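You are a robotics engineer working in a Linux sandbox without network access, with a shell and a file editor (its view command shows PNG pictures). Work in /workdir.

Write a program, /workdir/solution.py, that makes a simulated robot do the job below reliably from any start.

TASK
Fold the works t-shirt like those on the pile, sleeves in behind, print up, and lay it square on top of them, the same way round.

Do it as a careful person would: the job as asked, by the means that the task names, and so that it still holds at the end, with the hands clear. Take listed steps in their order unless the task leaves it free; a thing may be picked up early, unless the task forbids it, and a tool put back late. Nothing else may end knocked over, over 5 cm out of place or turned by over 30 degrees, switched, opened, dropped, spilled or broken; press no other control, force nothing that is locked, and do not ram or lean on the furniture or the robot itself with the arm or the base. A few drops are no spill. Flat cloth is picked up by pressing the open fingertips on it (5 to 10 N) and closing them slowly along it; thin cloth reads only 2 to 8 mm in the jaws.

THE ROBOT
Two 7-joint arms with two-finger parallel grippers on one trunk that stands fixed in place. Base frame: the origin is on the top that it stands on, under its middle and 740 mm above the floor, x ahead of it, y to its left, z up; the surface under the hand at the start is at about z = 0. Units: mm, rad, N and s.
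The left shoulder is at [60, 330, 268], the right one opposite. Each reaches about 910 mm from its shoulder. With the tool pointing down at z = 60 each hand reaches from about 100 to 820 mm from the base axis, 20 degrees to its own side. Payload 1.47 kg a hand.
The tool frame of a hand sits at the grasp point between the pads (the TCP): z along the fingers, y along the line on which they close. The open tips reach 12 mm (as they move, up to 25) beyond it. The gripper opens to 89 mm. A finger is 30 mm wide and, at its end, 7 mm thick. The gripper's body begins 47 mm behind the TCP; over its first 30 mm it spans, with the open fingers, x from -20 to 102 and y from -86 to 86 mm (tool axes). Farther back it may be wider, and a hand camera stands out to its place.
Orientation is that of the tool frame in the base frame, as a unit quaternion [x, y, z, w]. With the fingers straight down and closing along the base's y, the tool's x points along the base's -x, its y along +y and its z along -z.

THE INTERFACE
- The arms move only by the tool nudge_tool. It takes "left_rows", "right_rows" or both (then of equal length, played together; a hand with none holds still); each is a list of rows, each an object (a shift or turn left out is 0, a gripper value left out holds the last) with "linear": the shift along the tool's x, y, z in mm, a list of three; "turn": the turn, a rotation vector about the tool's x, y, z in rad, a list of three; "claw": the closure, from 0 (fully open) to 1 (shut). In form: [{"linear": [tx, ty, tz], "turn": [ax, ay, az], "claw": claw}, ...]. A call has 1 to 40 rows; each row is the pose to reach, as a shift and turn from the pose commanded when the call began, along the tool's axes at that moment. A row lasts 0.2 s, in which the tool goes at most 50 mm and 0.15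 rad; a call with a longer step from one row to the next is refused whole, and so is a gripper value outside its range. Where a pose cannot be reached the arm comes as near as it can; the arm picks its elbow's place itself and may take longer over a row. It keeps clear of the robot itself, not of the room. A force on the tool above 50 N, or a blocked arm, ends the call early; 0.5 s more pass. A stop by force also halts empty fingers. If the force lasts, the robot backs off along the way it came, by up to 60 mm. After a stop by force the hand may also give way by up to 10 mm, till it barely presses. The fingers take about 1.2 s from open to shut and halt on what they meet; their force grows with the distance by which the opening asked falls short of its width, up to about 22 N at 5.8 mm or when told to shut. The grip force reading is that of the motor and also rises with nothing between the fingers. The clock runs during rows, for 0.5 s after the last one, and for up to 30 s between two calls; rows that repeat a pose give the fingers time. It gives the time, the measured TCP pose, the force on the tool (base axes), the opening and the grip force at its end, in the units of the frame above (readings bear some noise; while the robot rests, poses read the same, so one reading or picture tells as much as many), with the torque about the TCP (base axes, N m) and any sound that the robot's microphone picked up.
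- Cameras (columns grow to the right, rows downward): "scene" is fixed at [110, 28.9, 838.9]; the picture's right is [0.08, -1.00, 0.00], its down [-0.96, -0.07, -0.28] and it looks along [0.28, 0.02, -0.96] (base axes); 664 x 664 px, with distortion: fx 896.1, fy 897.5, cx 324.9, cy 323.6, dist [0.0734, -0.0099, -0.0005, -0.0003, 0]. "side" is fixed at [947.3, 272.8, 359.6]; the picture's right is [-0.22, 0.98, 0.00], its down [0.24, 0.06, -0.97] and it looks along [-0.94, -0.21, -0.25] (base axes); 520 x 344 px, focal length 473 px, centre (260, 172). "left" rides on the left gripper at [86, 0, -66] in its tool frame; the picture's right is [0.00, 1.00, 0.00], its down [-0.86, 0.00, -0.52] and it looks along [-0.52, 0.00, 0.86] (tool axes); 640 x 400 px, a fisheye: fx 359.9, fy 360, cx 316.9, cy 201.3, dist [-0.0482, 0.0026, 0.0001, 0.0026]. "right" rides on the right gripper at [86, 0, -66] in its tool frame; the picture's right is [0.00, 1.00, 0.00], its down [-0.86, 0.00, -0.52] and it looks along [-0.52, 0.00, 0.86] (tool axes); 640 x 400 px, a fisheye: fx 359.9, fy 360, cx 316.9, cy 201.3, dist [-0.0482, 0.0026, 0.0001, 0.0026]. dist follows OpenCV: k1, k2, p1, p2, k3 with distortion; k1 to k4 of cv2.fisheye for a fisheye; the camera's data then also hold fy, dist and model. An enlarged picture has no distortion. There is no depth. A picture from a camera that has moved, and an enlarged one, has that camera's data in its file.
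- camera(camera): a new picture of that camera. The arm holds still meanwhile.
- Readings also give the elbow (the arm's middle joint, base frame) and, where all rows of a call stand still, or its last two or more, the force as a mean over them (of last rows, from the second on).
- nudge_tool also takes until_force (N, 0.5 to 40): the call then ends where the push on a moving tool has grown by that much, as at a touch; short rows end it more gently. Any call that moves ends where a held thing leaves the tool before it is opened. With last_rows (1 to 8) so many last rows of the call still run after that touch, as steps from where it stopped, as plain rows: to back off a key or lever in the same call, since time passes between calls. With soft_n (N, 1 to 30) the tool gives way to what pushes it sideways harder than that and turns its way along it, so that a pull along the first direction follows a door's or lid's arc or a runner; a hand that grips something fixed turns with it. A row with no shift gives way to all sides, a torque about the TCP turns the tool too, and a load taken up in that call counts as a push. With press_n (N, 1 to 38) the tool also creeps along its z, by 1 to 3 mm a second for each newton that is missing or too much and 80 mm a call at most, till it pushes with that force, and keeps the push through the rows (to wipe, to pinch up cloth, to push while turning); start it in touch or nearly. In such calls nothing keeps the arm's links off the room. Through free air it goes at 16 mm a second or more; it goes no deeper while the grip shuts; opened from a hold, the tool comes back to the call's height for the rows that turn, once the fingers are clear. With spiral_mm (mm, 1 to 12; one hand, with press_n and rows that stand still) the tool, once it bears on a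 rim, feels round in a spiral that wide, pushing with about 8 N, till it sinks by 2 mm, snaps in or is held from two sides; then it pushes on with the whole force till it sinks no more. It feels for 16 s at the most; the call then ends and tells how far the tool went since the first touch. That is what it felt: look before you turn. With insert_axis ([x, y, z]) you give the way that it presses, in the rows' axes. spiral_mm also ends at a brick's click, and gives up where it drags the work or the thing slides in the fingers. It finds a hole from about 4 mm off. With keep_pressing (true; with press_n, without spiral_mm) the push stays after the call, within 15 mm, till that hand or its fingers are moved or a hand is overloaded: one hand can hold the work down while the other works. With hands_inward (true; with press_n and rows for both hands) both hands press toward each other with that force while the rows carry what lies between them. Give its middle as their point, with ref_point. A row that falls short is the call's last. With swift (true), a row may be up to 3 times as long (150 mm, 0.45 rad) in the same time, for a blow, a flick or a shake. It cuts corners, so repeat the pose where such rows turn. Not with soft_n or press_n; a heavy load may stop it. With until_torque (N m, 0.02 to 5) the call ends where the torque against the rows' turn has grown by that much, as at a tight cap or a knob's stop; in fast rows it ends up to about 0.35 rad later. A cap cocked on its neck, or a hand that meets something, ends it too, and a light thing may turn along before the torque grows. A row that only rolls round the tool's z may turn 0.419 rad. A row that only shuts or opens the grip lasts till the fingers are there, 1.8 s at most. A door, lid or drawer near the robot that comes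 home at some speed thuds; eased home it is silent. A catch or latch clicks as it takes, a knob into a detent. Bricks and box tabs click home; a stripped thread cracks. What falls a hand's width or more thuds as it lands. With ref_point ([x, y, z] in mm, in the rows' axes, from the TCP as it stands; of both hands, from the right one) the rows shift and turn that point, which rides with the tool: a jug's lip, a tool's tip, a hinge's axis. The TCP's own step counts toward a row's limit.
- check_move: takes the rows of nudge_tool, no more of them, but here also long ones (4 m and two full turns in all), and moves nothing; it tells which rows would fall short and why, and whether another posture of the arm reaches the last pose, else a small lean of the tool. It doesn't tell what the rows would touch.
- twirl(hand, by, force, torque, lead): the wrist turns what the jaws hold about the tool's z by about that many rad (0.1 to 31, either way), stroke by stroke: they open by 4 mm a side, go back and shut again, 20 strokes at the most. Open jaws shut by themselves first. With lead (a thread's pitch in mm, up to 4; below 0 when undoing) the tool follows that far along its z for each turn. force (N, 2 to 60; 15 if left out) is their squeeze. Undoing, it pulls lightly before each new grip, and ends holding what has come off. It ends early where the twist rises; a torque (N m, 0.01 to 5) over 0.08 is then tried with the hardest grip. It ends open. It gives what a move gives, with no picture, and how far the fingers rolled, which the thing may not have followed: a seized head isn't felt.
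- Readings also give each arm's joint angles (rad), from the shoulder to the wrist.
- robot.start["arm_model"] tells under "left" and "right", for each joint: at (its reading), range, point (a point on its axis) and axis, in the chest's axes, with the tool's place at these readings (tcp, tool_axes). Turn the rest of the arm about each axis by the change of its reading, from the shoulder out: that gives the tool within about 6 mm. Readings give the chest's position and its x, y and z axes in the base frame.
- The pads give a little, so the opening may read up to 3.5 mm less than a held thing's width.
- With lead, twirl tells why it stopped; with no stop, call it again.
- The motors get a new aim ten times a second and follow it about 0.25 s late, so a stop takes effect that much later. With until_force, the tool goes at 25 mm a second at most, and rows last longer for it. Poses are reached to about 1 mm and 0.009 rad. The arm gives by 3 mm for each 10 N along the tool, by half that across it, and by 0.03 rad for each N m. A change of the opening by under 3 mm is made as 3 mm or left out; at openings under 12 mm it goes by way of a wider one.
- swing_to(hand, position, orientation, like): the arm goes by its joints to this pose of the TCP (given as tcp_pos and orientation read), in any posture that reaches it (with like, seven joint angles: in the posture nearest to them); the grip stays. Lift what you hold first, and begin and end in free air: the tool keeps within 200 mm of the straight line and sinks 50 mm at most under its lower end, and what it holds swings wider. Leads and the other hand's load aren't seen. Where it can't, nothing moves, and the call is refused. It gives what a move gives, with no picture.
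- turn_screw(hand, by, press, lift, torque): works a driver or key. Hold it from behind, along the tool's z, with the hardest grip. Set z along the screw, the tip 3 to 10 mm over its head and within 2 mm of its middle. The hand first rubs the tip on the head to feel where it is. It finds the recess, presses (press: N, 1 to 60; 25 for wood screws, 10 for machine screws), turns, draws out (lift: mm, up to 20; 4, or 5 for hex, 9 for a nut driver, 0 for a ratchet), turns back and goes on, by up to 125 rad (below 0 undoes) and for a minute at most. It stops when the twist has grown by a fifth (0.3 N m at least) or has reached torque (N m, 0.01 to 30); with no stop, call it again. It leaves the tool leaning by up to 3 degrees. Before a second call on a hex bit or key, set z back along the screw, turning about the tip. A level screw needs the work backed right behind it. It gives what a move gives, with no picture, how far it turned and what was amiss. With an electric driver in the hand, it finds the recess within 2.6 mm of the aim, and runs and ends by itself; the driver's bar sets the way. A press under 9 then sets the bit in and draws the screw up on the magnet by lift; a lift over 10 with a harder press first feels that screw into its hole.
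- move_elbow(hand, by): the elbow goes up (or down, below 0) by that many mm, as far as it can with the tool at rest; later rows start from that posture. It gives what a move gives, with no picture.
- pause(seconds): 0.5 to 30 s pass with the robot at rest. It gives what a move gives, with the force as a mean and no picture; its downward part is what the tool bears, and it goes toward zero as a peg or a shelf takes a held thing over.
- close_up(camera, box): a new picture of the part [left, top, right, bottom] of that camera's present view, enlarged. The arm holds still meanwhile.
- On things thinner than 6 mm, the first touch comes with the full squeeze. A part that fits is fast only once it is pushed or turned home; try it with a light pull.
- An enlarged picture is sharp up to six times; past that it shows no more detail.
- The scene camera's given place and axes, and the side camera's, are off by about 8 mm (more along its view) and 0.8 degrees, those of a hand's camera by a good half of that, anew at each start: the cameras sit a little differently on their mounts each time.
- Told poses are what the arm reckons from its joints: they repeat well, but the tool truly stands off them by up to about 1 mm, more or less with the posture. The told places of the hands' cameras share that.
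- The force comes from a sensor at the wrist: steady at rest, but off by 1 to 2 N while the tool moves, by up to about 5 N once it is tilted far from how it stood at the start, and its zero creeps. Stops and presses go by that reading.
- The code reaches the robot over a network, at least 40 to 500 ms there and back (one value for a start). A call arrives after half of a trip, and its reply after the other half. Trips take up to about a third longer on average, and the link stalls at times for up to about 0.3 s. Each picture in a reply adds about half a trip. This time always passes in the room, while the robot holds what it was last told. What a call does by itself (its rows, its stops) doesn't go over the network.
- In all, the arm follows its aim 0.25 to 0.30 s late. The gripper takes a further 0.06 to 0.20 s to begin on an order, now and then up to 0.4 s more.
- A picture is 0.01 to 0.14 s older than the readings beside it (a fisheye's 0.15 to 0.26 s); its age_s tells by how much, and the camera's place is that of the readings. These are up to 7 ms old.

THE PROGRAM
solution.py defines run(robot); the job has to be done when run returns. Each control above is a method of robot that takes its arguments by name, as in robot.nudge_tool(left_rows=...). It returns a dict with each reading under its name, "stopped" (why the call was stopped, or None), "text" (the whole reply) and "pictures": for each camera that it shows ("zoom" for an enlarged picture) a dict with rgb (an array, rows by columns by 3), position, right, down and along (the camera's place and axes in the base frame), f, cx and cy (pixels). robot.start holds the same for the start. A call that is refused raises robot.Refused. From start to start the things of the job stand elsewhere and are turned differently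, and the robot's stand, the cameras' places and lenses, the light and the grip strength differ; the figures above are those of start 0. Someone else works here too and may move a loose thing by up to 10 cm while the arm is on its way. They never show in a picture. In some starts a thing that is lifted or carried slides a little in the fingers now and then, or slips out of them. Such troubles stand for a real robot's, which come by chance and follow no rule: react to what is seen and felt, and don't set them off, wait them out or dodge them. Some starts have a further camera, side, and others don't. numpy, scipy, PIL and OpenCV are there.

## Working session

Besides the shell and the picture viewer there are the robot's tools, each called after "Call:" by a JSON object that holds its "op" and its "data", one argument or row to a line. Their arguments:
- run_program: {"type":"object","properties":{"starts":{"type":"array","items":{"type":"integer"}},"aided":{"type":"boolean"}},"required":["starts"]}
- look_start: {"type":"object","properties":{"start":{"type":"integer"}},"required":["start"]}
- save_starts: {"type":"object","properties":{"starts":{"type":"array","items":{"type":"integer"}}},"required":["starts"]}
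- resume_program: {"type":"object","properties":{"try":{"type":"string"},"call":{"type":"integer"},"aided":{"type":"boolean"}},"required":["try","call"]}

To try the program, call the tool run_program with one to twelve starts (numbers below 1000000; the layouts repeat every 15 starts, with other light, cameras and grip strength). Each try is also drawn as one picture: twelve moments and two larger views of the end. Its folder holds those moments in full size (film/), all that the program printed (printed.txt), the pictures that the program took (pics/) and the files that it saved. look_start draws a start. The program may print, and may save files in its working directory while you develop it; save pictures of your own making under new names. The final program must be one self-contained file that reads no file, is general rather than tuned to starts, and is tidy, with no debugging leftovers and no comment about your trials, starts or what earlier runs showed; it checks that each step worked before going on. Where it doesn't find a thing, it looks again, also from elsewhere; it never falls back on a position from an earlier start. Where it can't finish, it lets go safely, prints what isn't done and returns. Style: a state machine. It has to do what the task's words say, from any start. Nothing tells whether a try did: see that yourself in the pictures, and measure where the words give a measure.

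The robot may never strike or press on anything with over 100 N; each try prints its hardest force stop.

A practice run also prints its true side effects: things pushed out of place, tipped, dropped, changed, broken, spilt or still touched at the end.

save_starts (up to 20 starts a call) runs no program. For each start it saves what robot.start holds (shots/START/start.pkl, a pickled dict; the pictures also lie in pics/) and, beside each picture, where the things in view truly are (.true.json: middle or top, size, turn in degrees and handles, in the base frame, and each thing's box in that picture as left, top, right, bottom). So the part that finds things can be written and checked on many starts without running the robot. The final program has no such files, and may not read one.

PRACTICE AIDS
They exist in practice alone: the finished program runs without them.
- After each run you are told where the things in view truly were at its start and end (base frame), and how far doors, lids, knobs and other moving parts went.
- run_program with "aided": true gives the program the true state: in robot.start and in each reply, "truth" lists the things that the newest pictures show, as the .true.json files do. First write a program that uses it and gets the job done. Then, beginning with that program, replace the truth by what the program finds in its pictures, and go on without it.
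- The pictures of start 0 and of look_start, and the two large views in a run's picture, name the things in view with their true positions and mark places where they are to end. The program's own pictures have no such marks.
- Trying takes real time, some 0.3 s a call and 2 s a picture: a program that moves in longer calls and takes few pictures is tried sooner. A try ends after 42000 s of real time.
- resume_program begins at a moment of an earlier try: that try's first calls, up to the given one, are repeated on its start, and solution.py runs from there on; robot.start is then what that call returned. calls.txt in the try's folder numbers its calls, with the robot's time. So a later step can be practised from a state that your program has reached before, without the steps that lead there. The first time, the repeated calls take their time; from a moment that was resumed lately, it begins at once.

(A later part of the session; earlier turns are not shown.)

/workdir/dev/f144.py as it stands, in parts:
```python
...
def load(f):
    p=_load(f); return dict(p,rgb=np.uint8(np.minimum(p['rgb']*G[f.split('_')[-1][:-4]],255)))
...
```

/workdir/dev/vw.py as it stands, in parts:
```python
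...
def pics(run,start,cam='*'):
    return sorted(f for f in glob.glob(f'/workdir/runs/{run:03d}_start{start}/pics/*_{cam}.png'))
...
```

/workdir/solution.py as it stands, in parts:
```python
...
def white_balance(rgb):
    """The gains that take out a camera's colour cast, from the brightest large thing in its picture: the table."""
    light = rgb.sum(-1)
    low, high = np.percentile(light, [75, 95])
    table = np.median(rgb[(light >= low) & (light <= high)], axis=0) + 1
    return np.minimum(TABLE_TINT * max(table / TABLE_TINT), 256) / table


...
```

```bash
cd /workdir; cmp solution.py runs/043_start150/solution.py && echo same
python3 - <<'EOF'
p='dev/fin.py'; s=open(p).read()
s=s.replace("    allp=[","    G={h:S.white_balance(_load(pics(run,s,h)[1])['rgb']) for h in S.HANDS}\n    def load(f):\n        p=_load(f); return dict(p,rgb=np.uint8(np.minimum(p['rgb']*G[f.split('_')[-1][:-4]],255)))\n    allp=[")
s=s.replace("ims=[]\n","ims=[]; _load=load\n",1)
open(p,'w').write(s)
EOF
dev/py fin.py 43; cp pics/w.png pics/laid.png; echo; dev/py fin.py 43 -1 | cut -d' ' -f1,5-7
```

```text
same
144 pile [348. 278.] stack [369. 285.] beyond true box near/far/right/left [-7.  4. -5.  4.] print [-43.   4.] -0.5
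150 pile [353. 281.] stack [362. 279.] beyond true box near/far/right/left [-5. -6. -6.  1.] print [-43.   0.] -1.9
151 pile [351. 281.] stack [368. 285.] beyond true box near/far/right/left [-1. -2. -4.  3.] print [-48.   2.] -2.0
152 pile [359. 287.] stack [365. 283.] beyond true box near/far/right/left [-1. -6. -1. -2.] print [-47.  -3.] 0.0
153 pile [350. 280.] stack [369. 283.] beyond true box near/far/right/left [-4.  1. -4.  1.] print [-47.  -1.] -0.5
154 pile [352. 282.] stack [373. 283.] beyond true box near/far/right/left [-5.  6. -2. -0.] print [-40.  -1.] -1.6
155 pile [355. 284.] stack [376. 285.] beyond true box near/far/right/left [ 1.  3. -4.  3.] print [-50.  -1.] -1.6
156 pile [355. 284.] stack [366. 284.] beyond true box near/far/right/left [ 4. -9.  1. -1.] print [-50.  -4.] 0.4
157 pile [348. 279.] stack [363. 275.] beyond true box near/far/right/left [-9. -0. -7. -4.] print [-46.   1.] 1.4
158 pile [354. 283.] stack [368. 281.] beyond true box near/far/right/left [ 5. -9. -4. -2.] print [-54.   3.] -2.7
159 pile [350. 280.] stack [363. 280.] beyond true box near/far/right/left [-4. -5. -4. -0.] print [-47.  -1.] -0.3
378 pile [350. 280.] stack [371. 281.] beyond true box near/far/right/left [-2.  1. -4. -1.] print [-47.   2.] -1.4

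144 stack [369. 284.]
150 stack [361. 280.]
151 stack [367. 284.]
152 stack [365. 283.]
153 stack [369. 284.]
154 stack [372. 282.]
155 stack [375. 285.]
156 stack [364. 285.]
157 stack [362. 274.]
158 stack [369. 280.]
159 stack [364. 281.]
378 stack [371. 281.]
```

View /workdir/pics/laid.png

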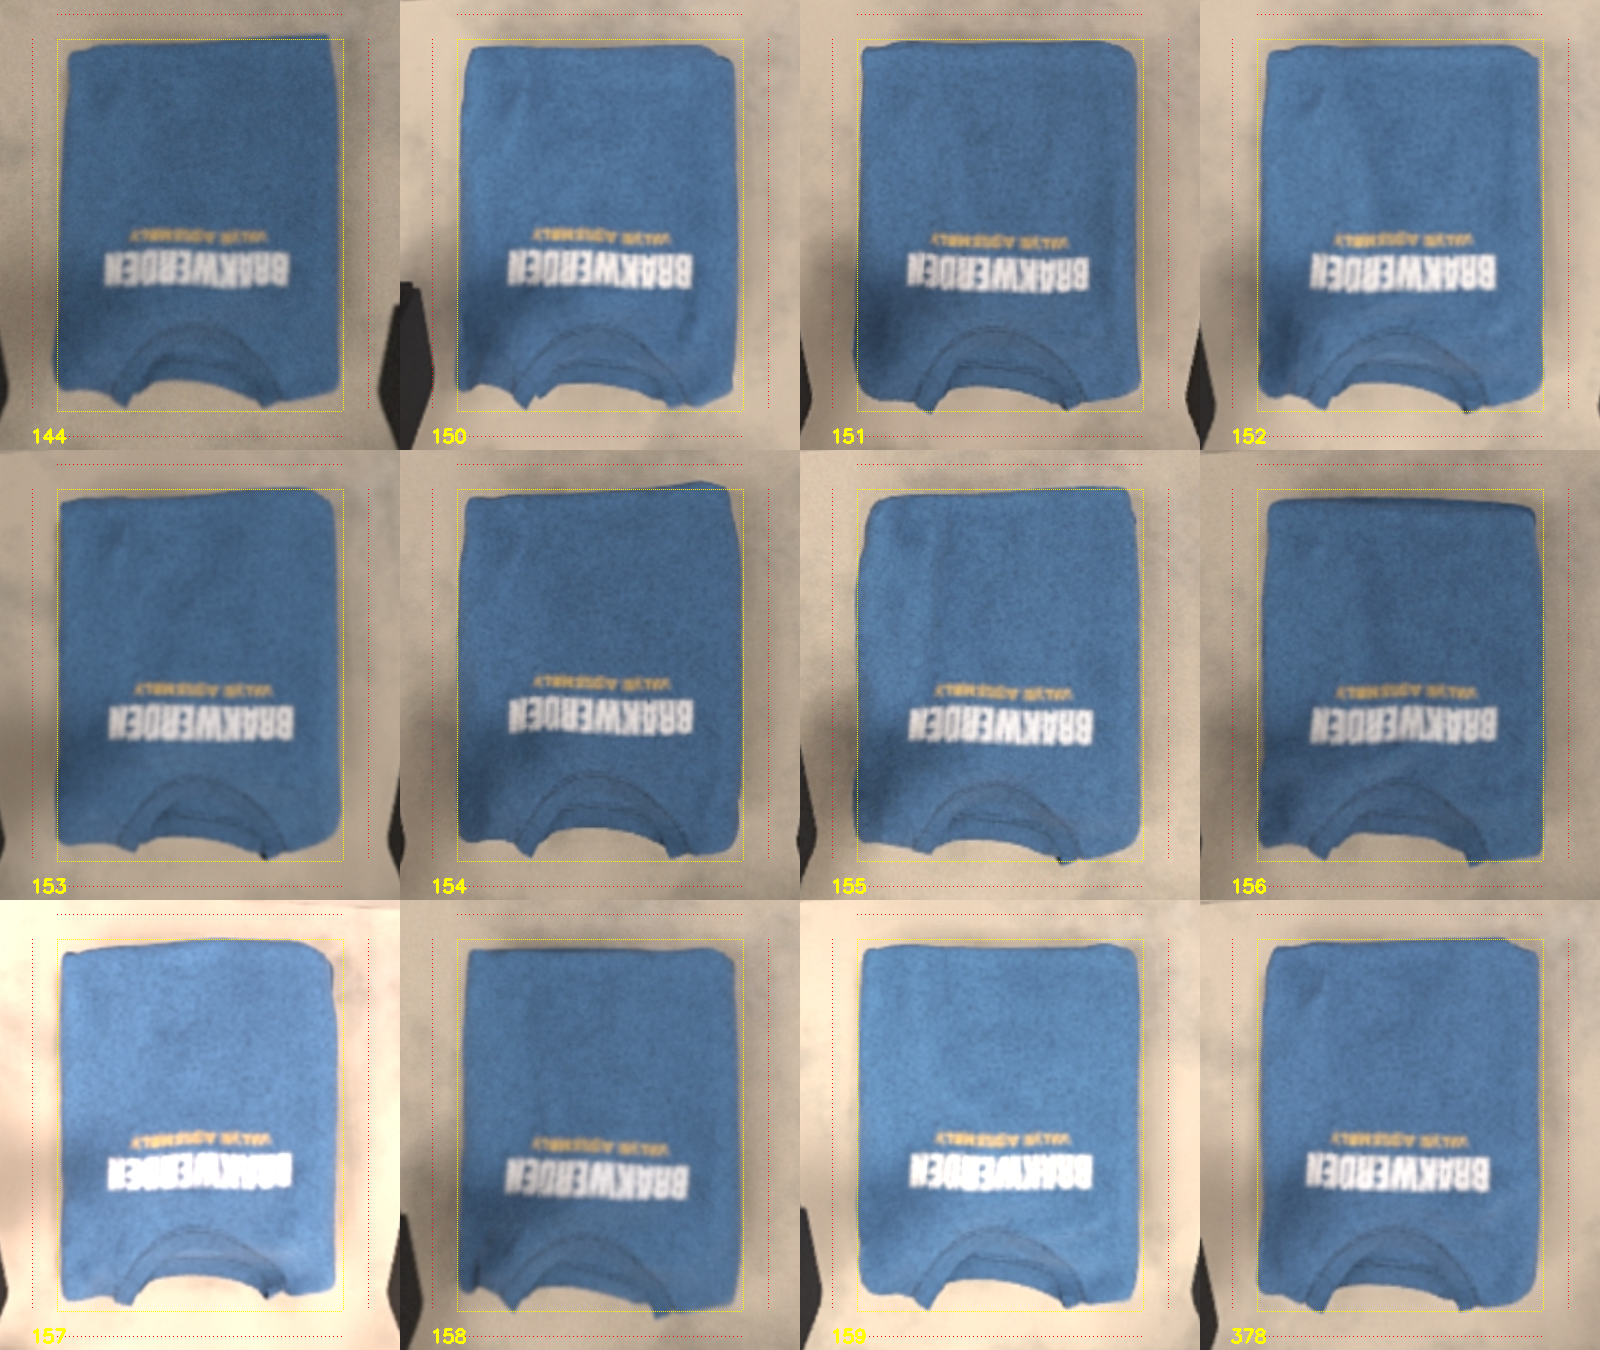

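View /workdir/pics/w.png

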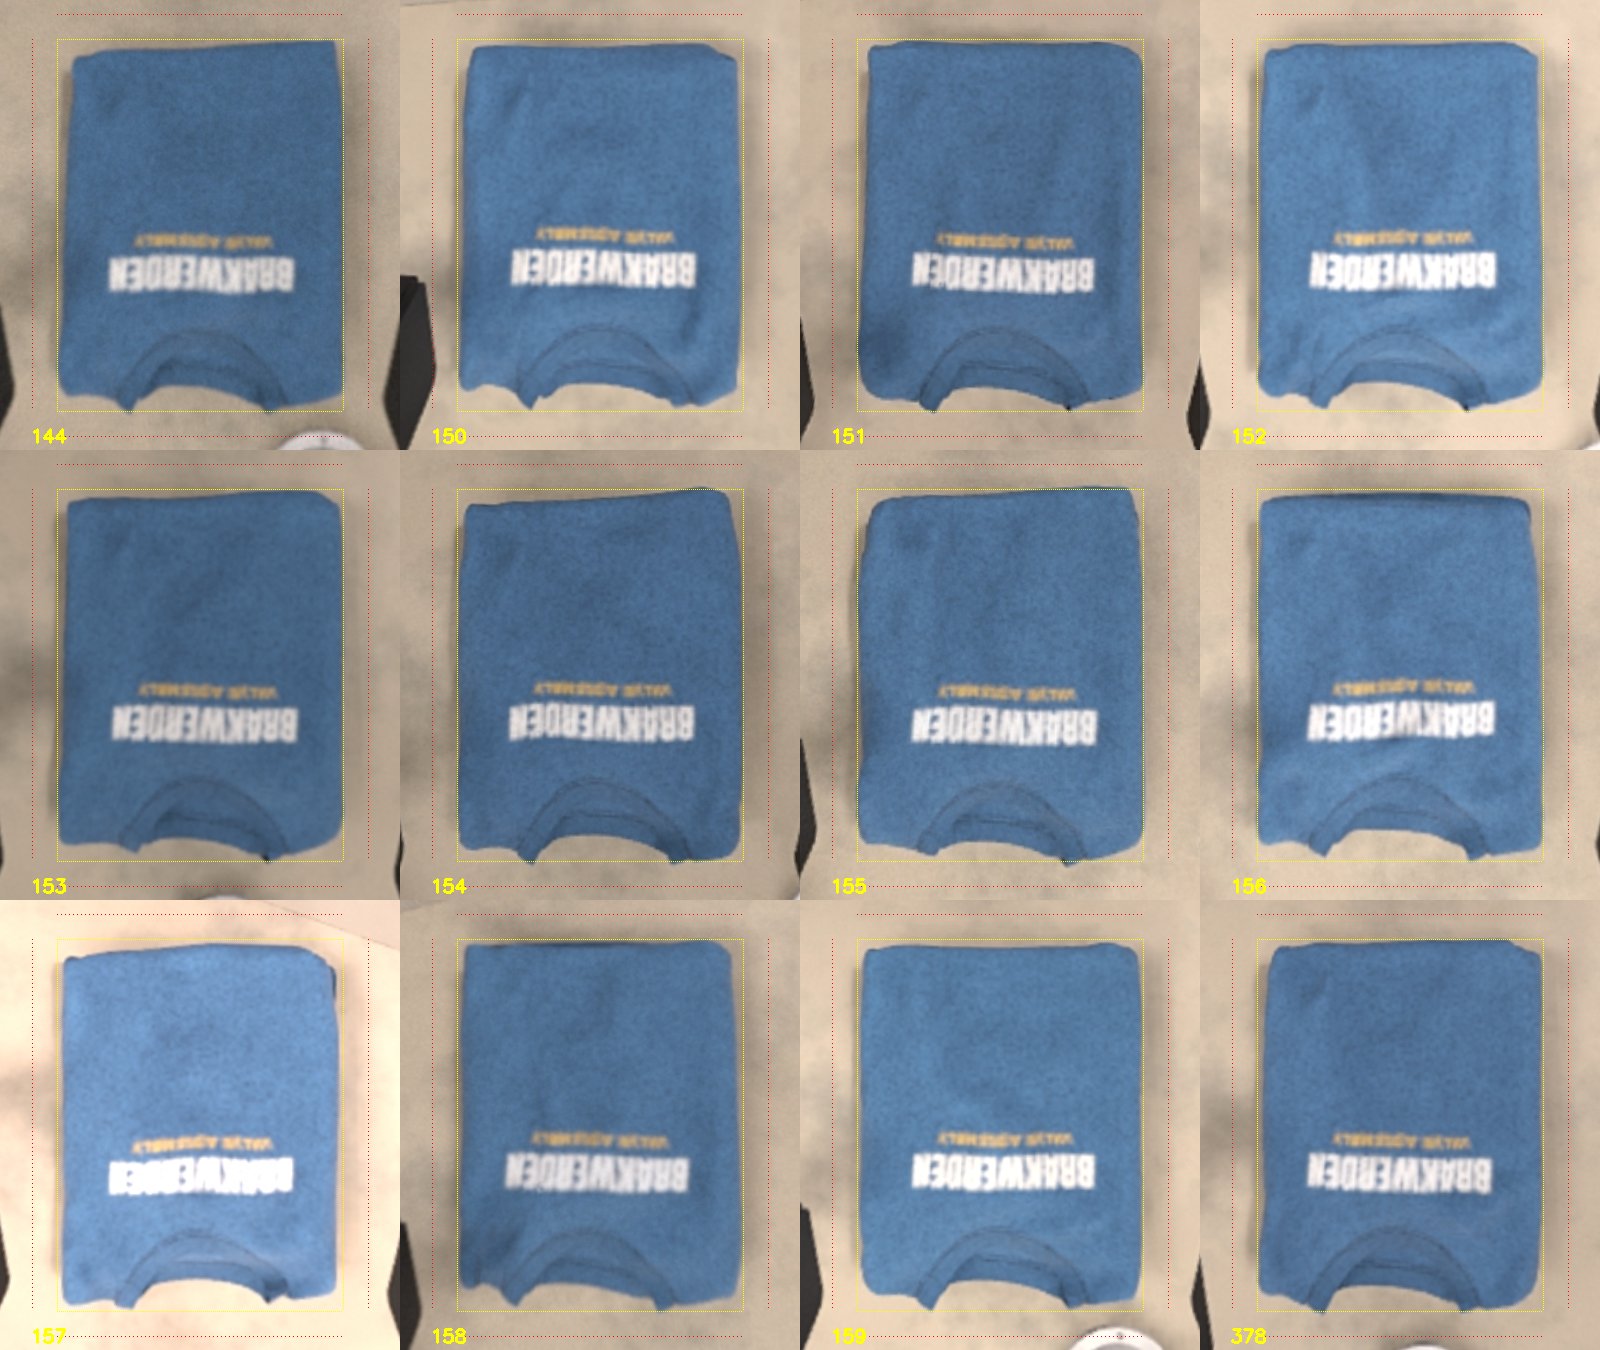

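View /workdir/runs/043_start156/film.png

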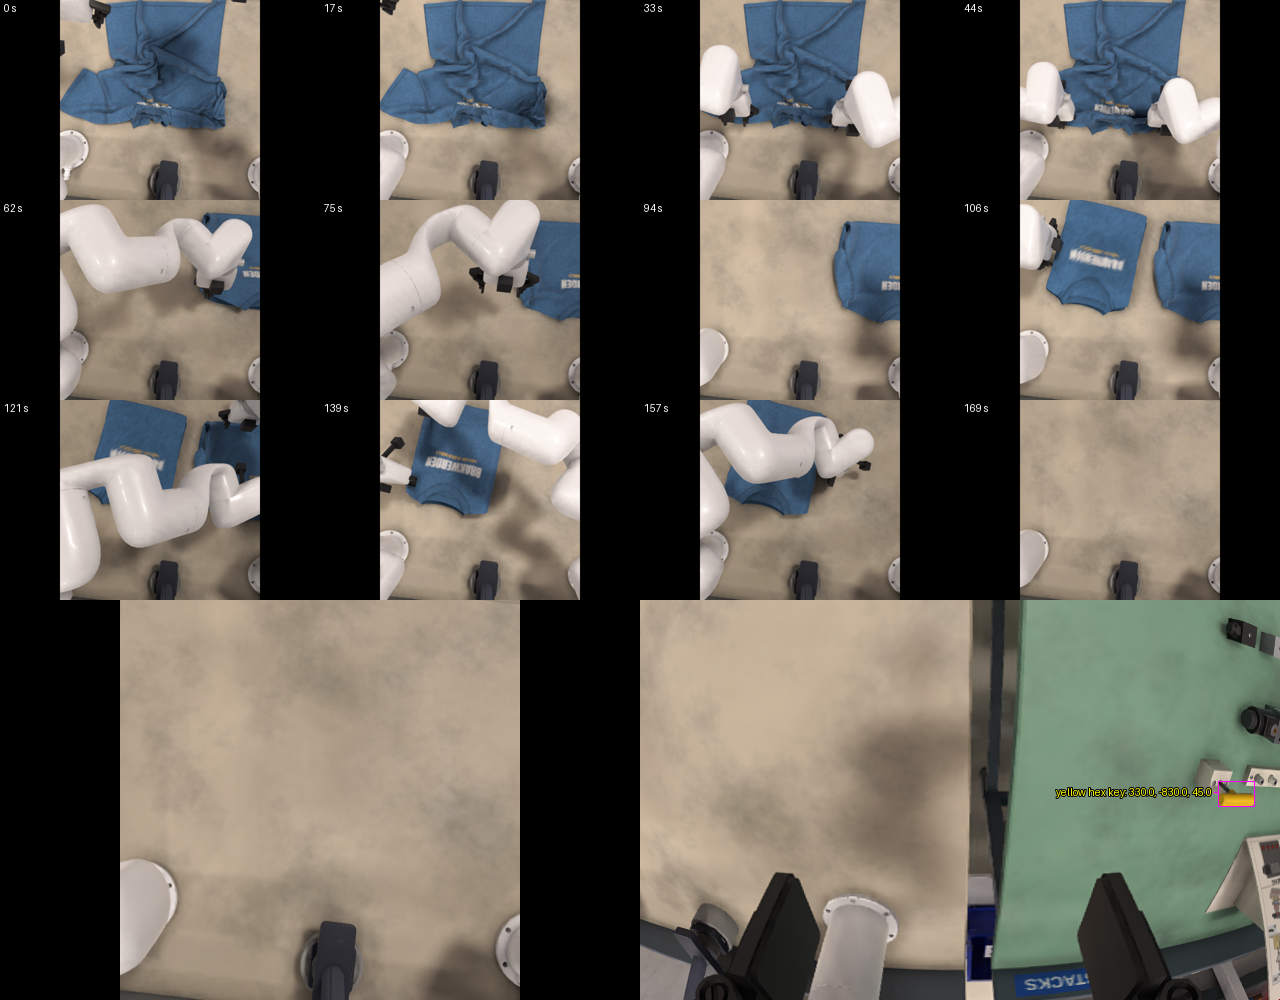

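```bash
cd /workdir; cmp solution.py runs/043_start159/solution.py && echo "solution.py is the tried one"; grep -n -i -E "truth|#dev|open\(|imread|np\.load|pickle|trial|start [0-9]" solution.py; cat runs/043_start*/printed.txt | sort | uniq -c
```

```text
solution.py is the tried one
     12 Done: the shirt lies folded on the pile.
```

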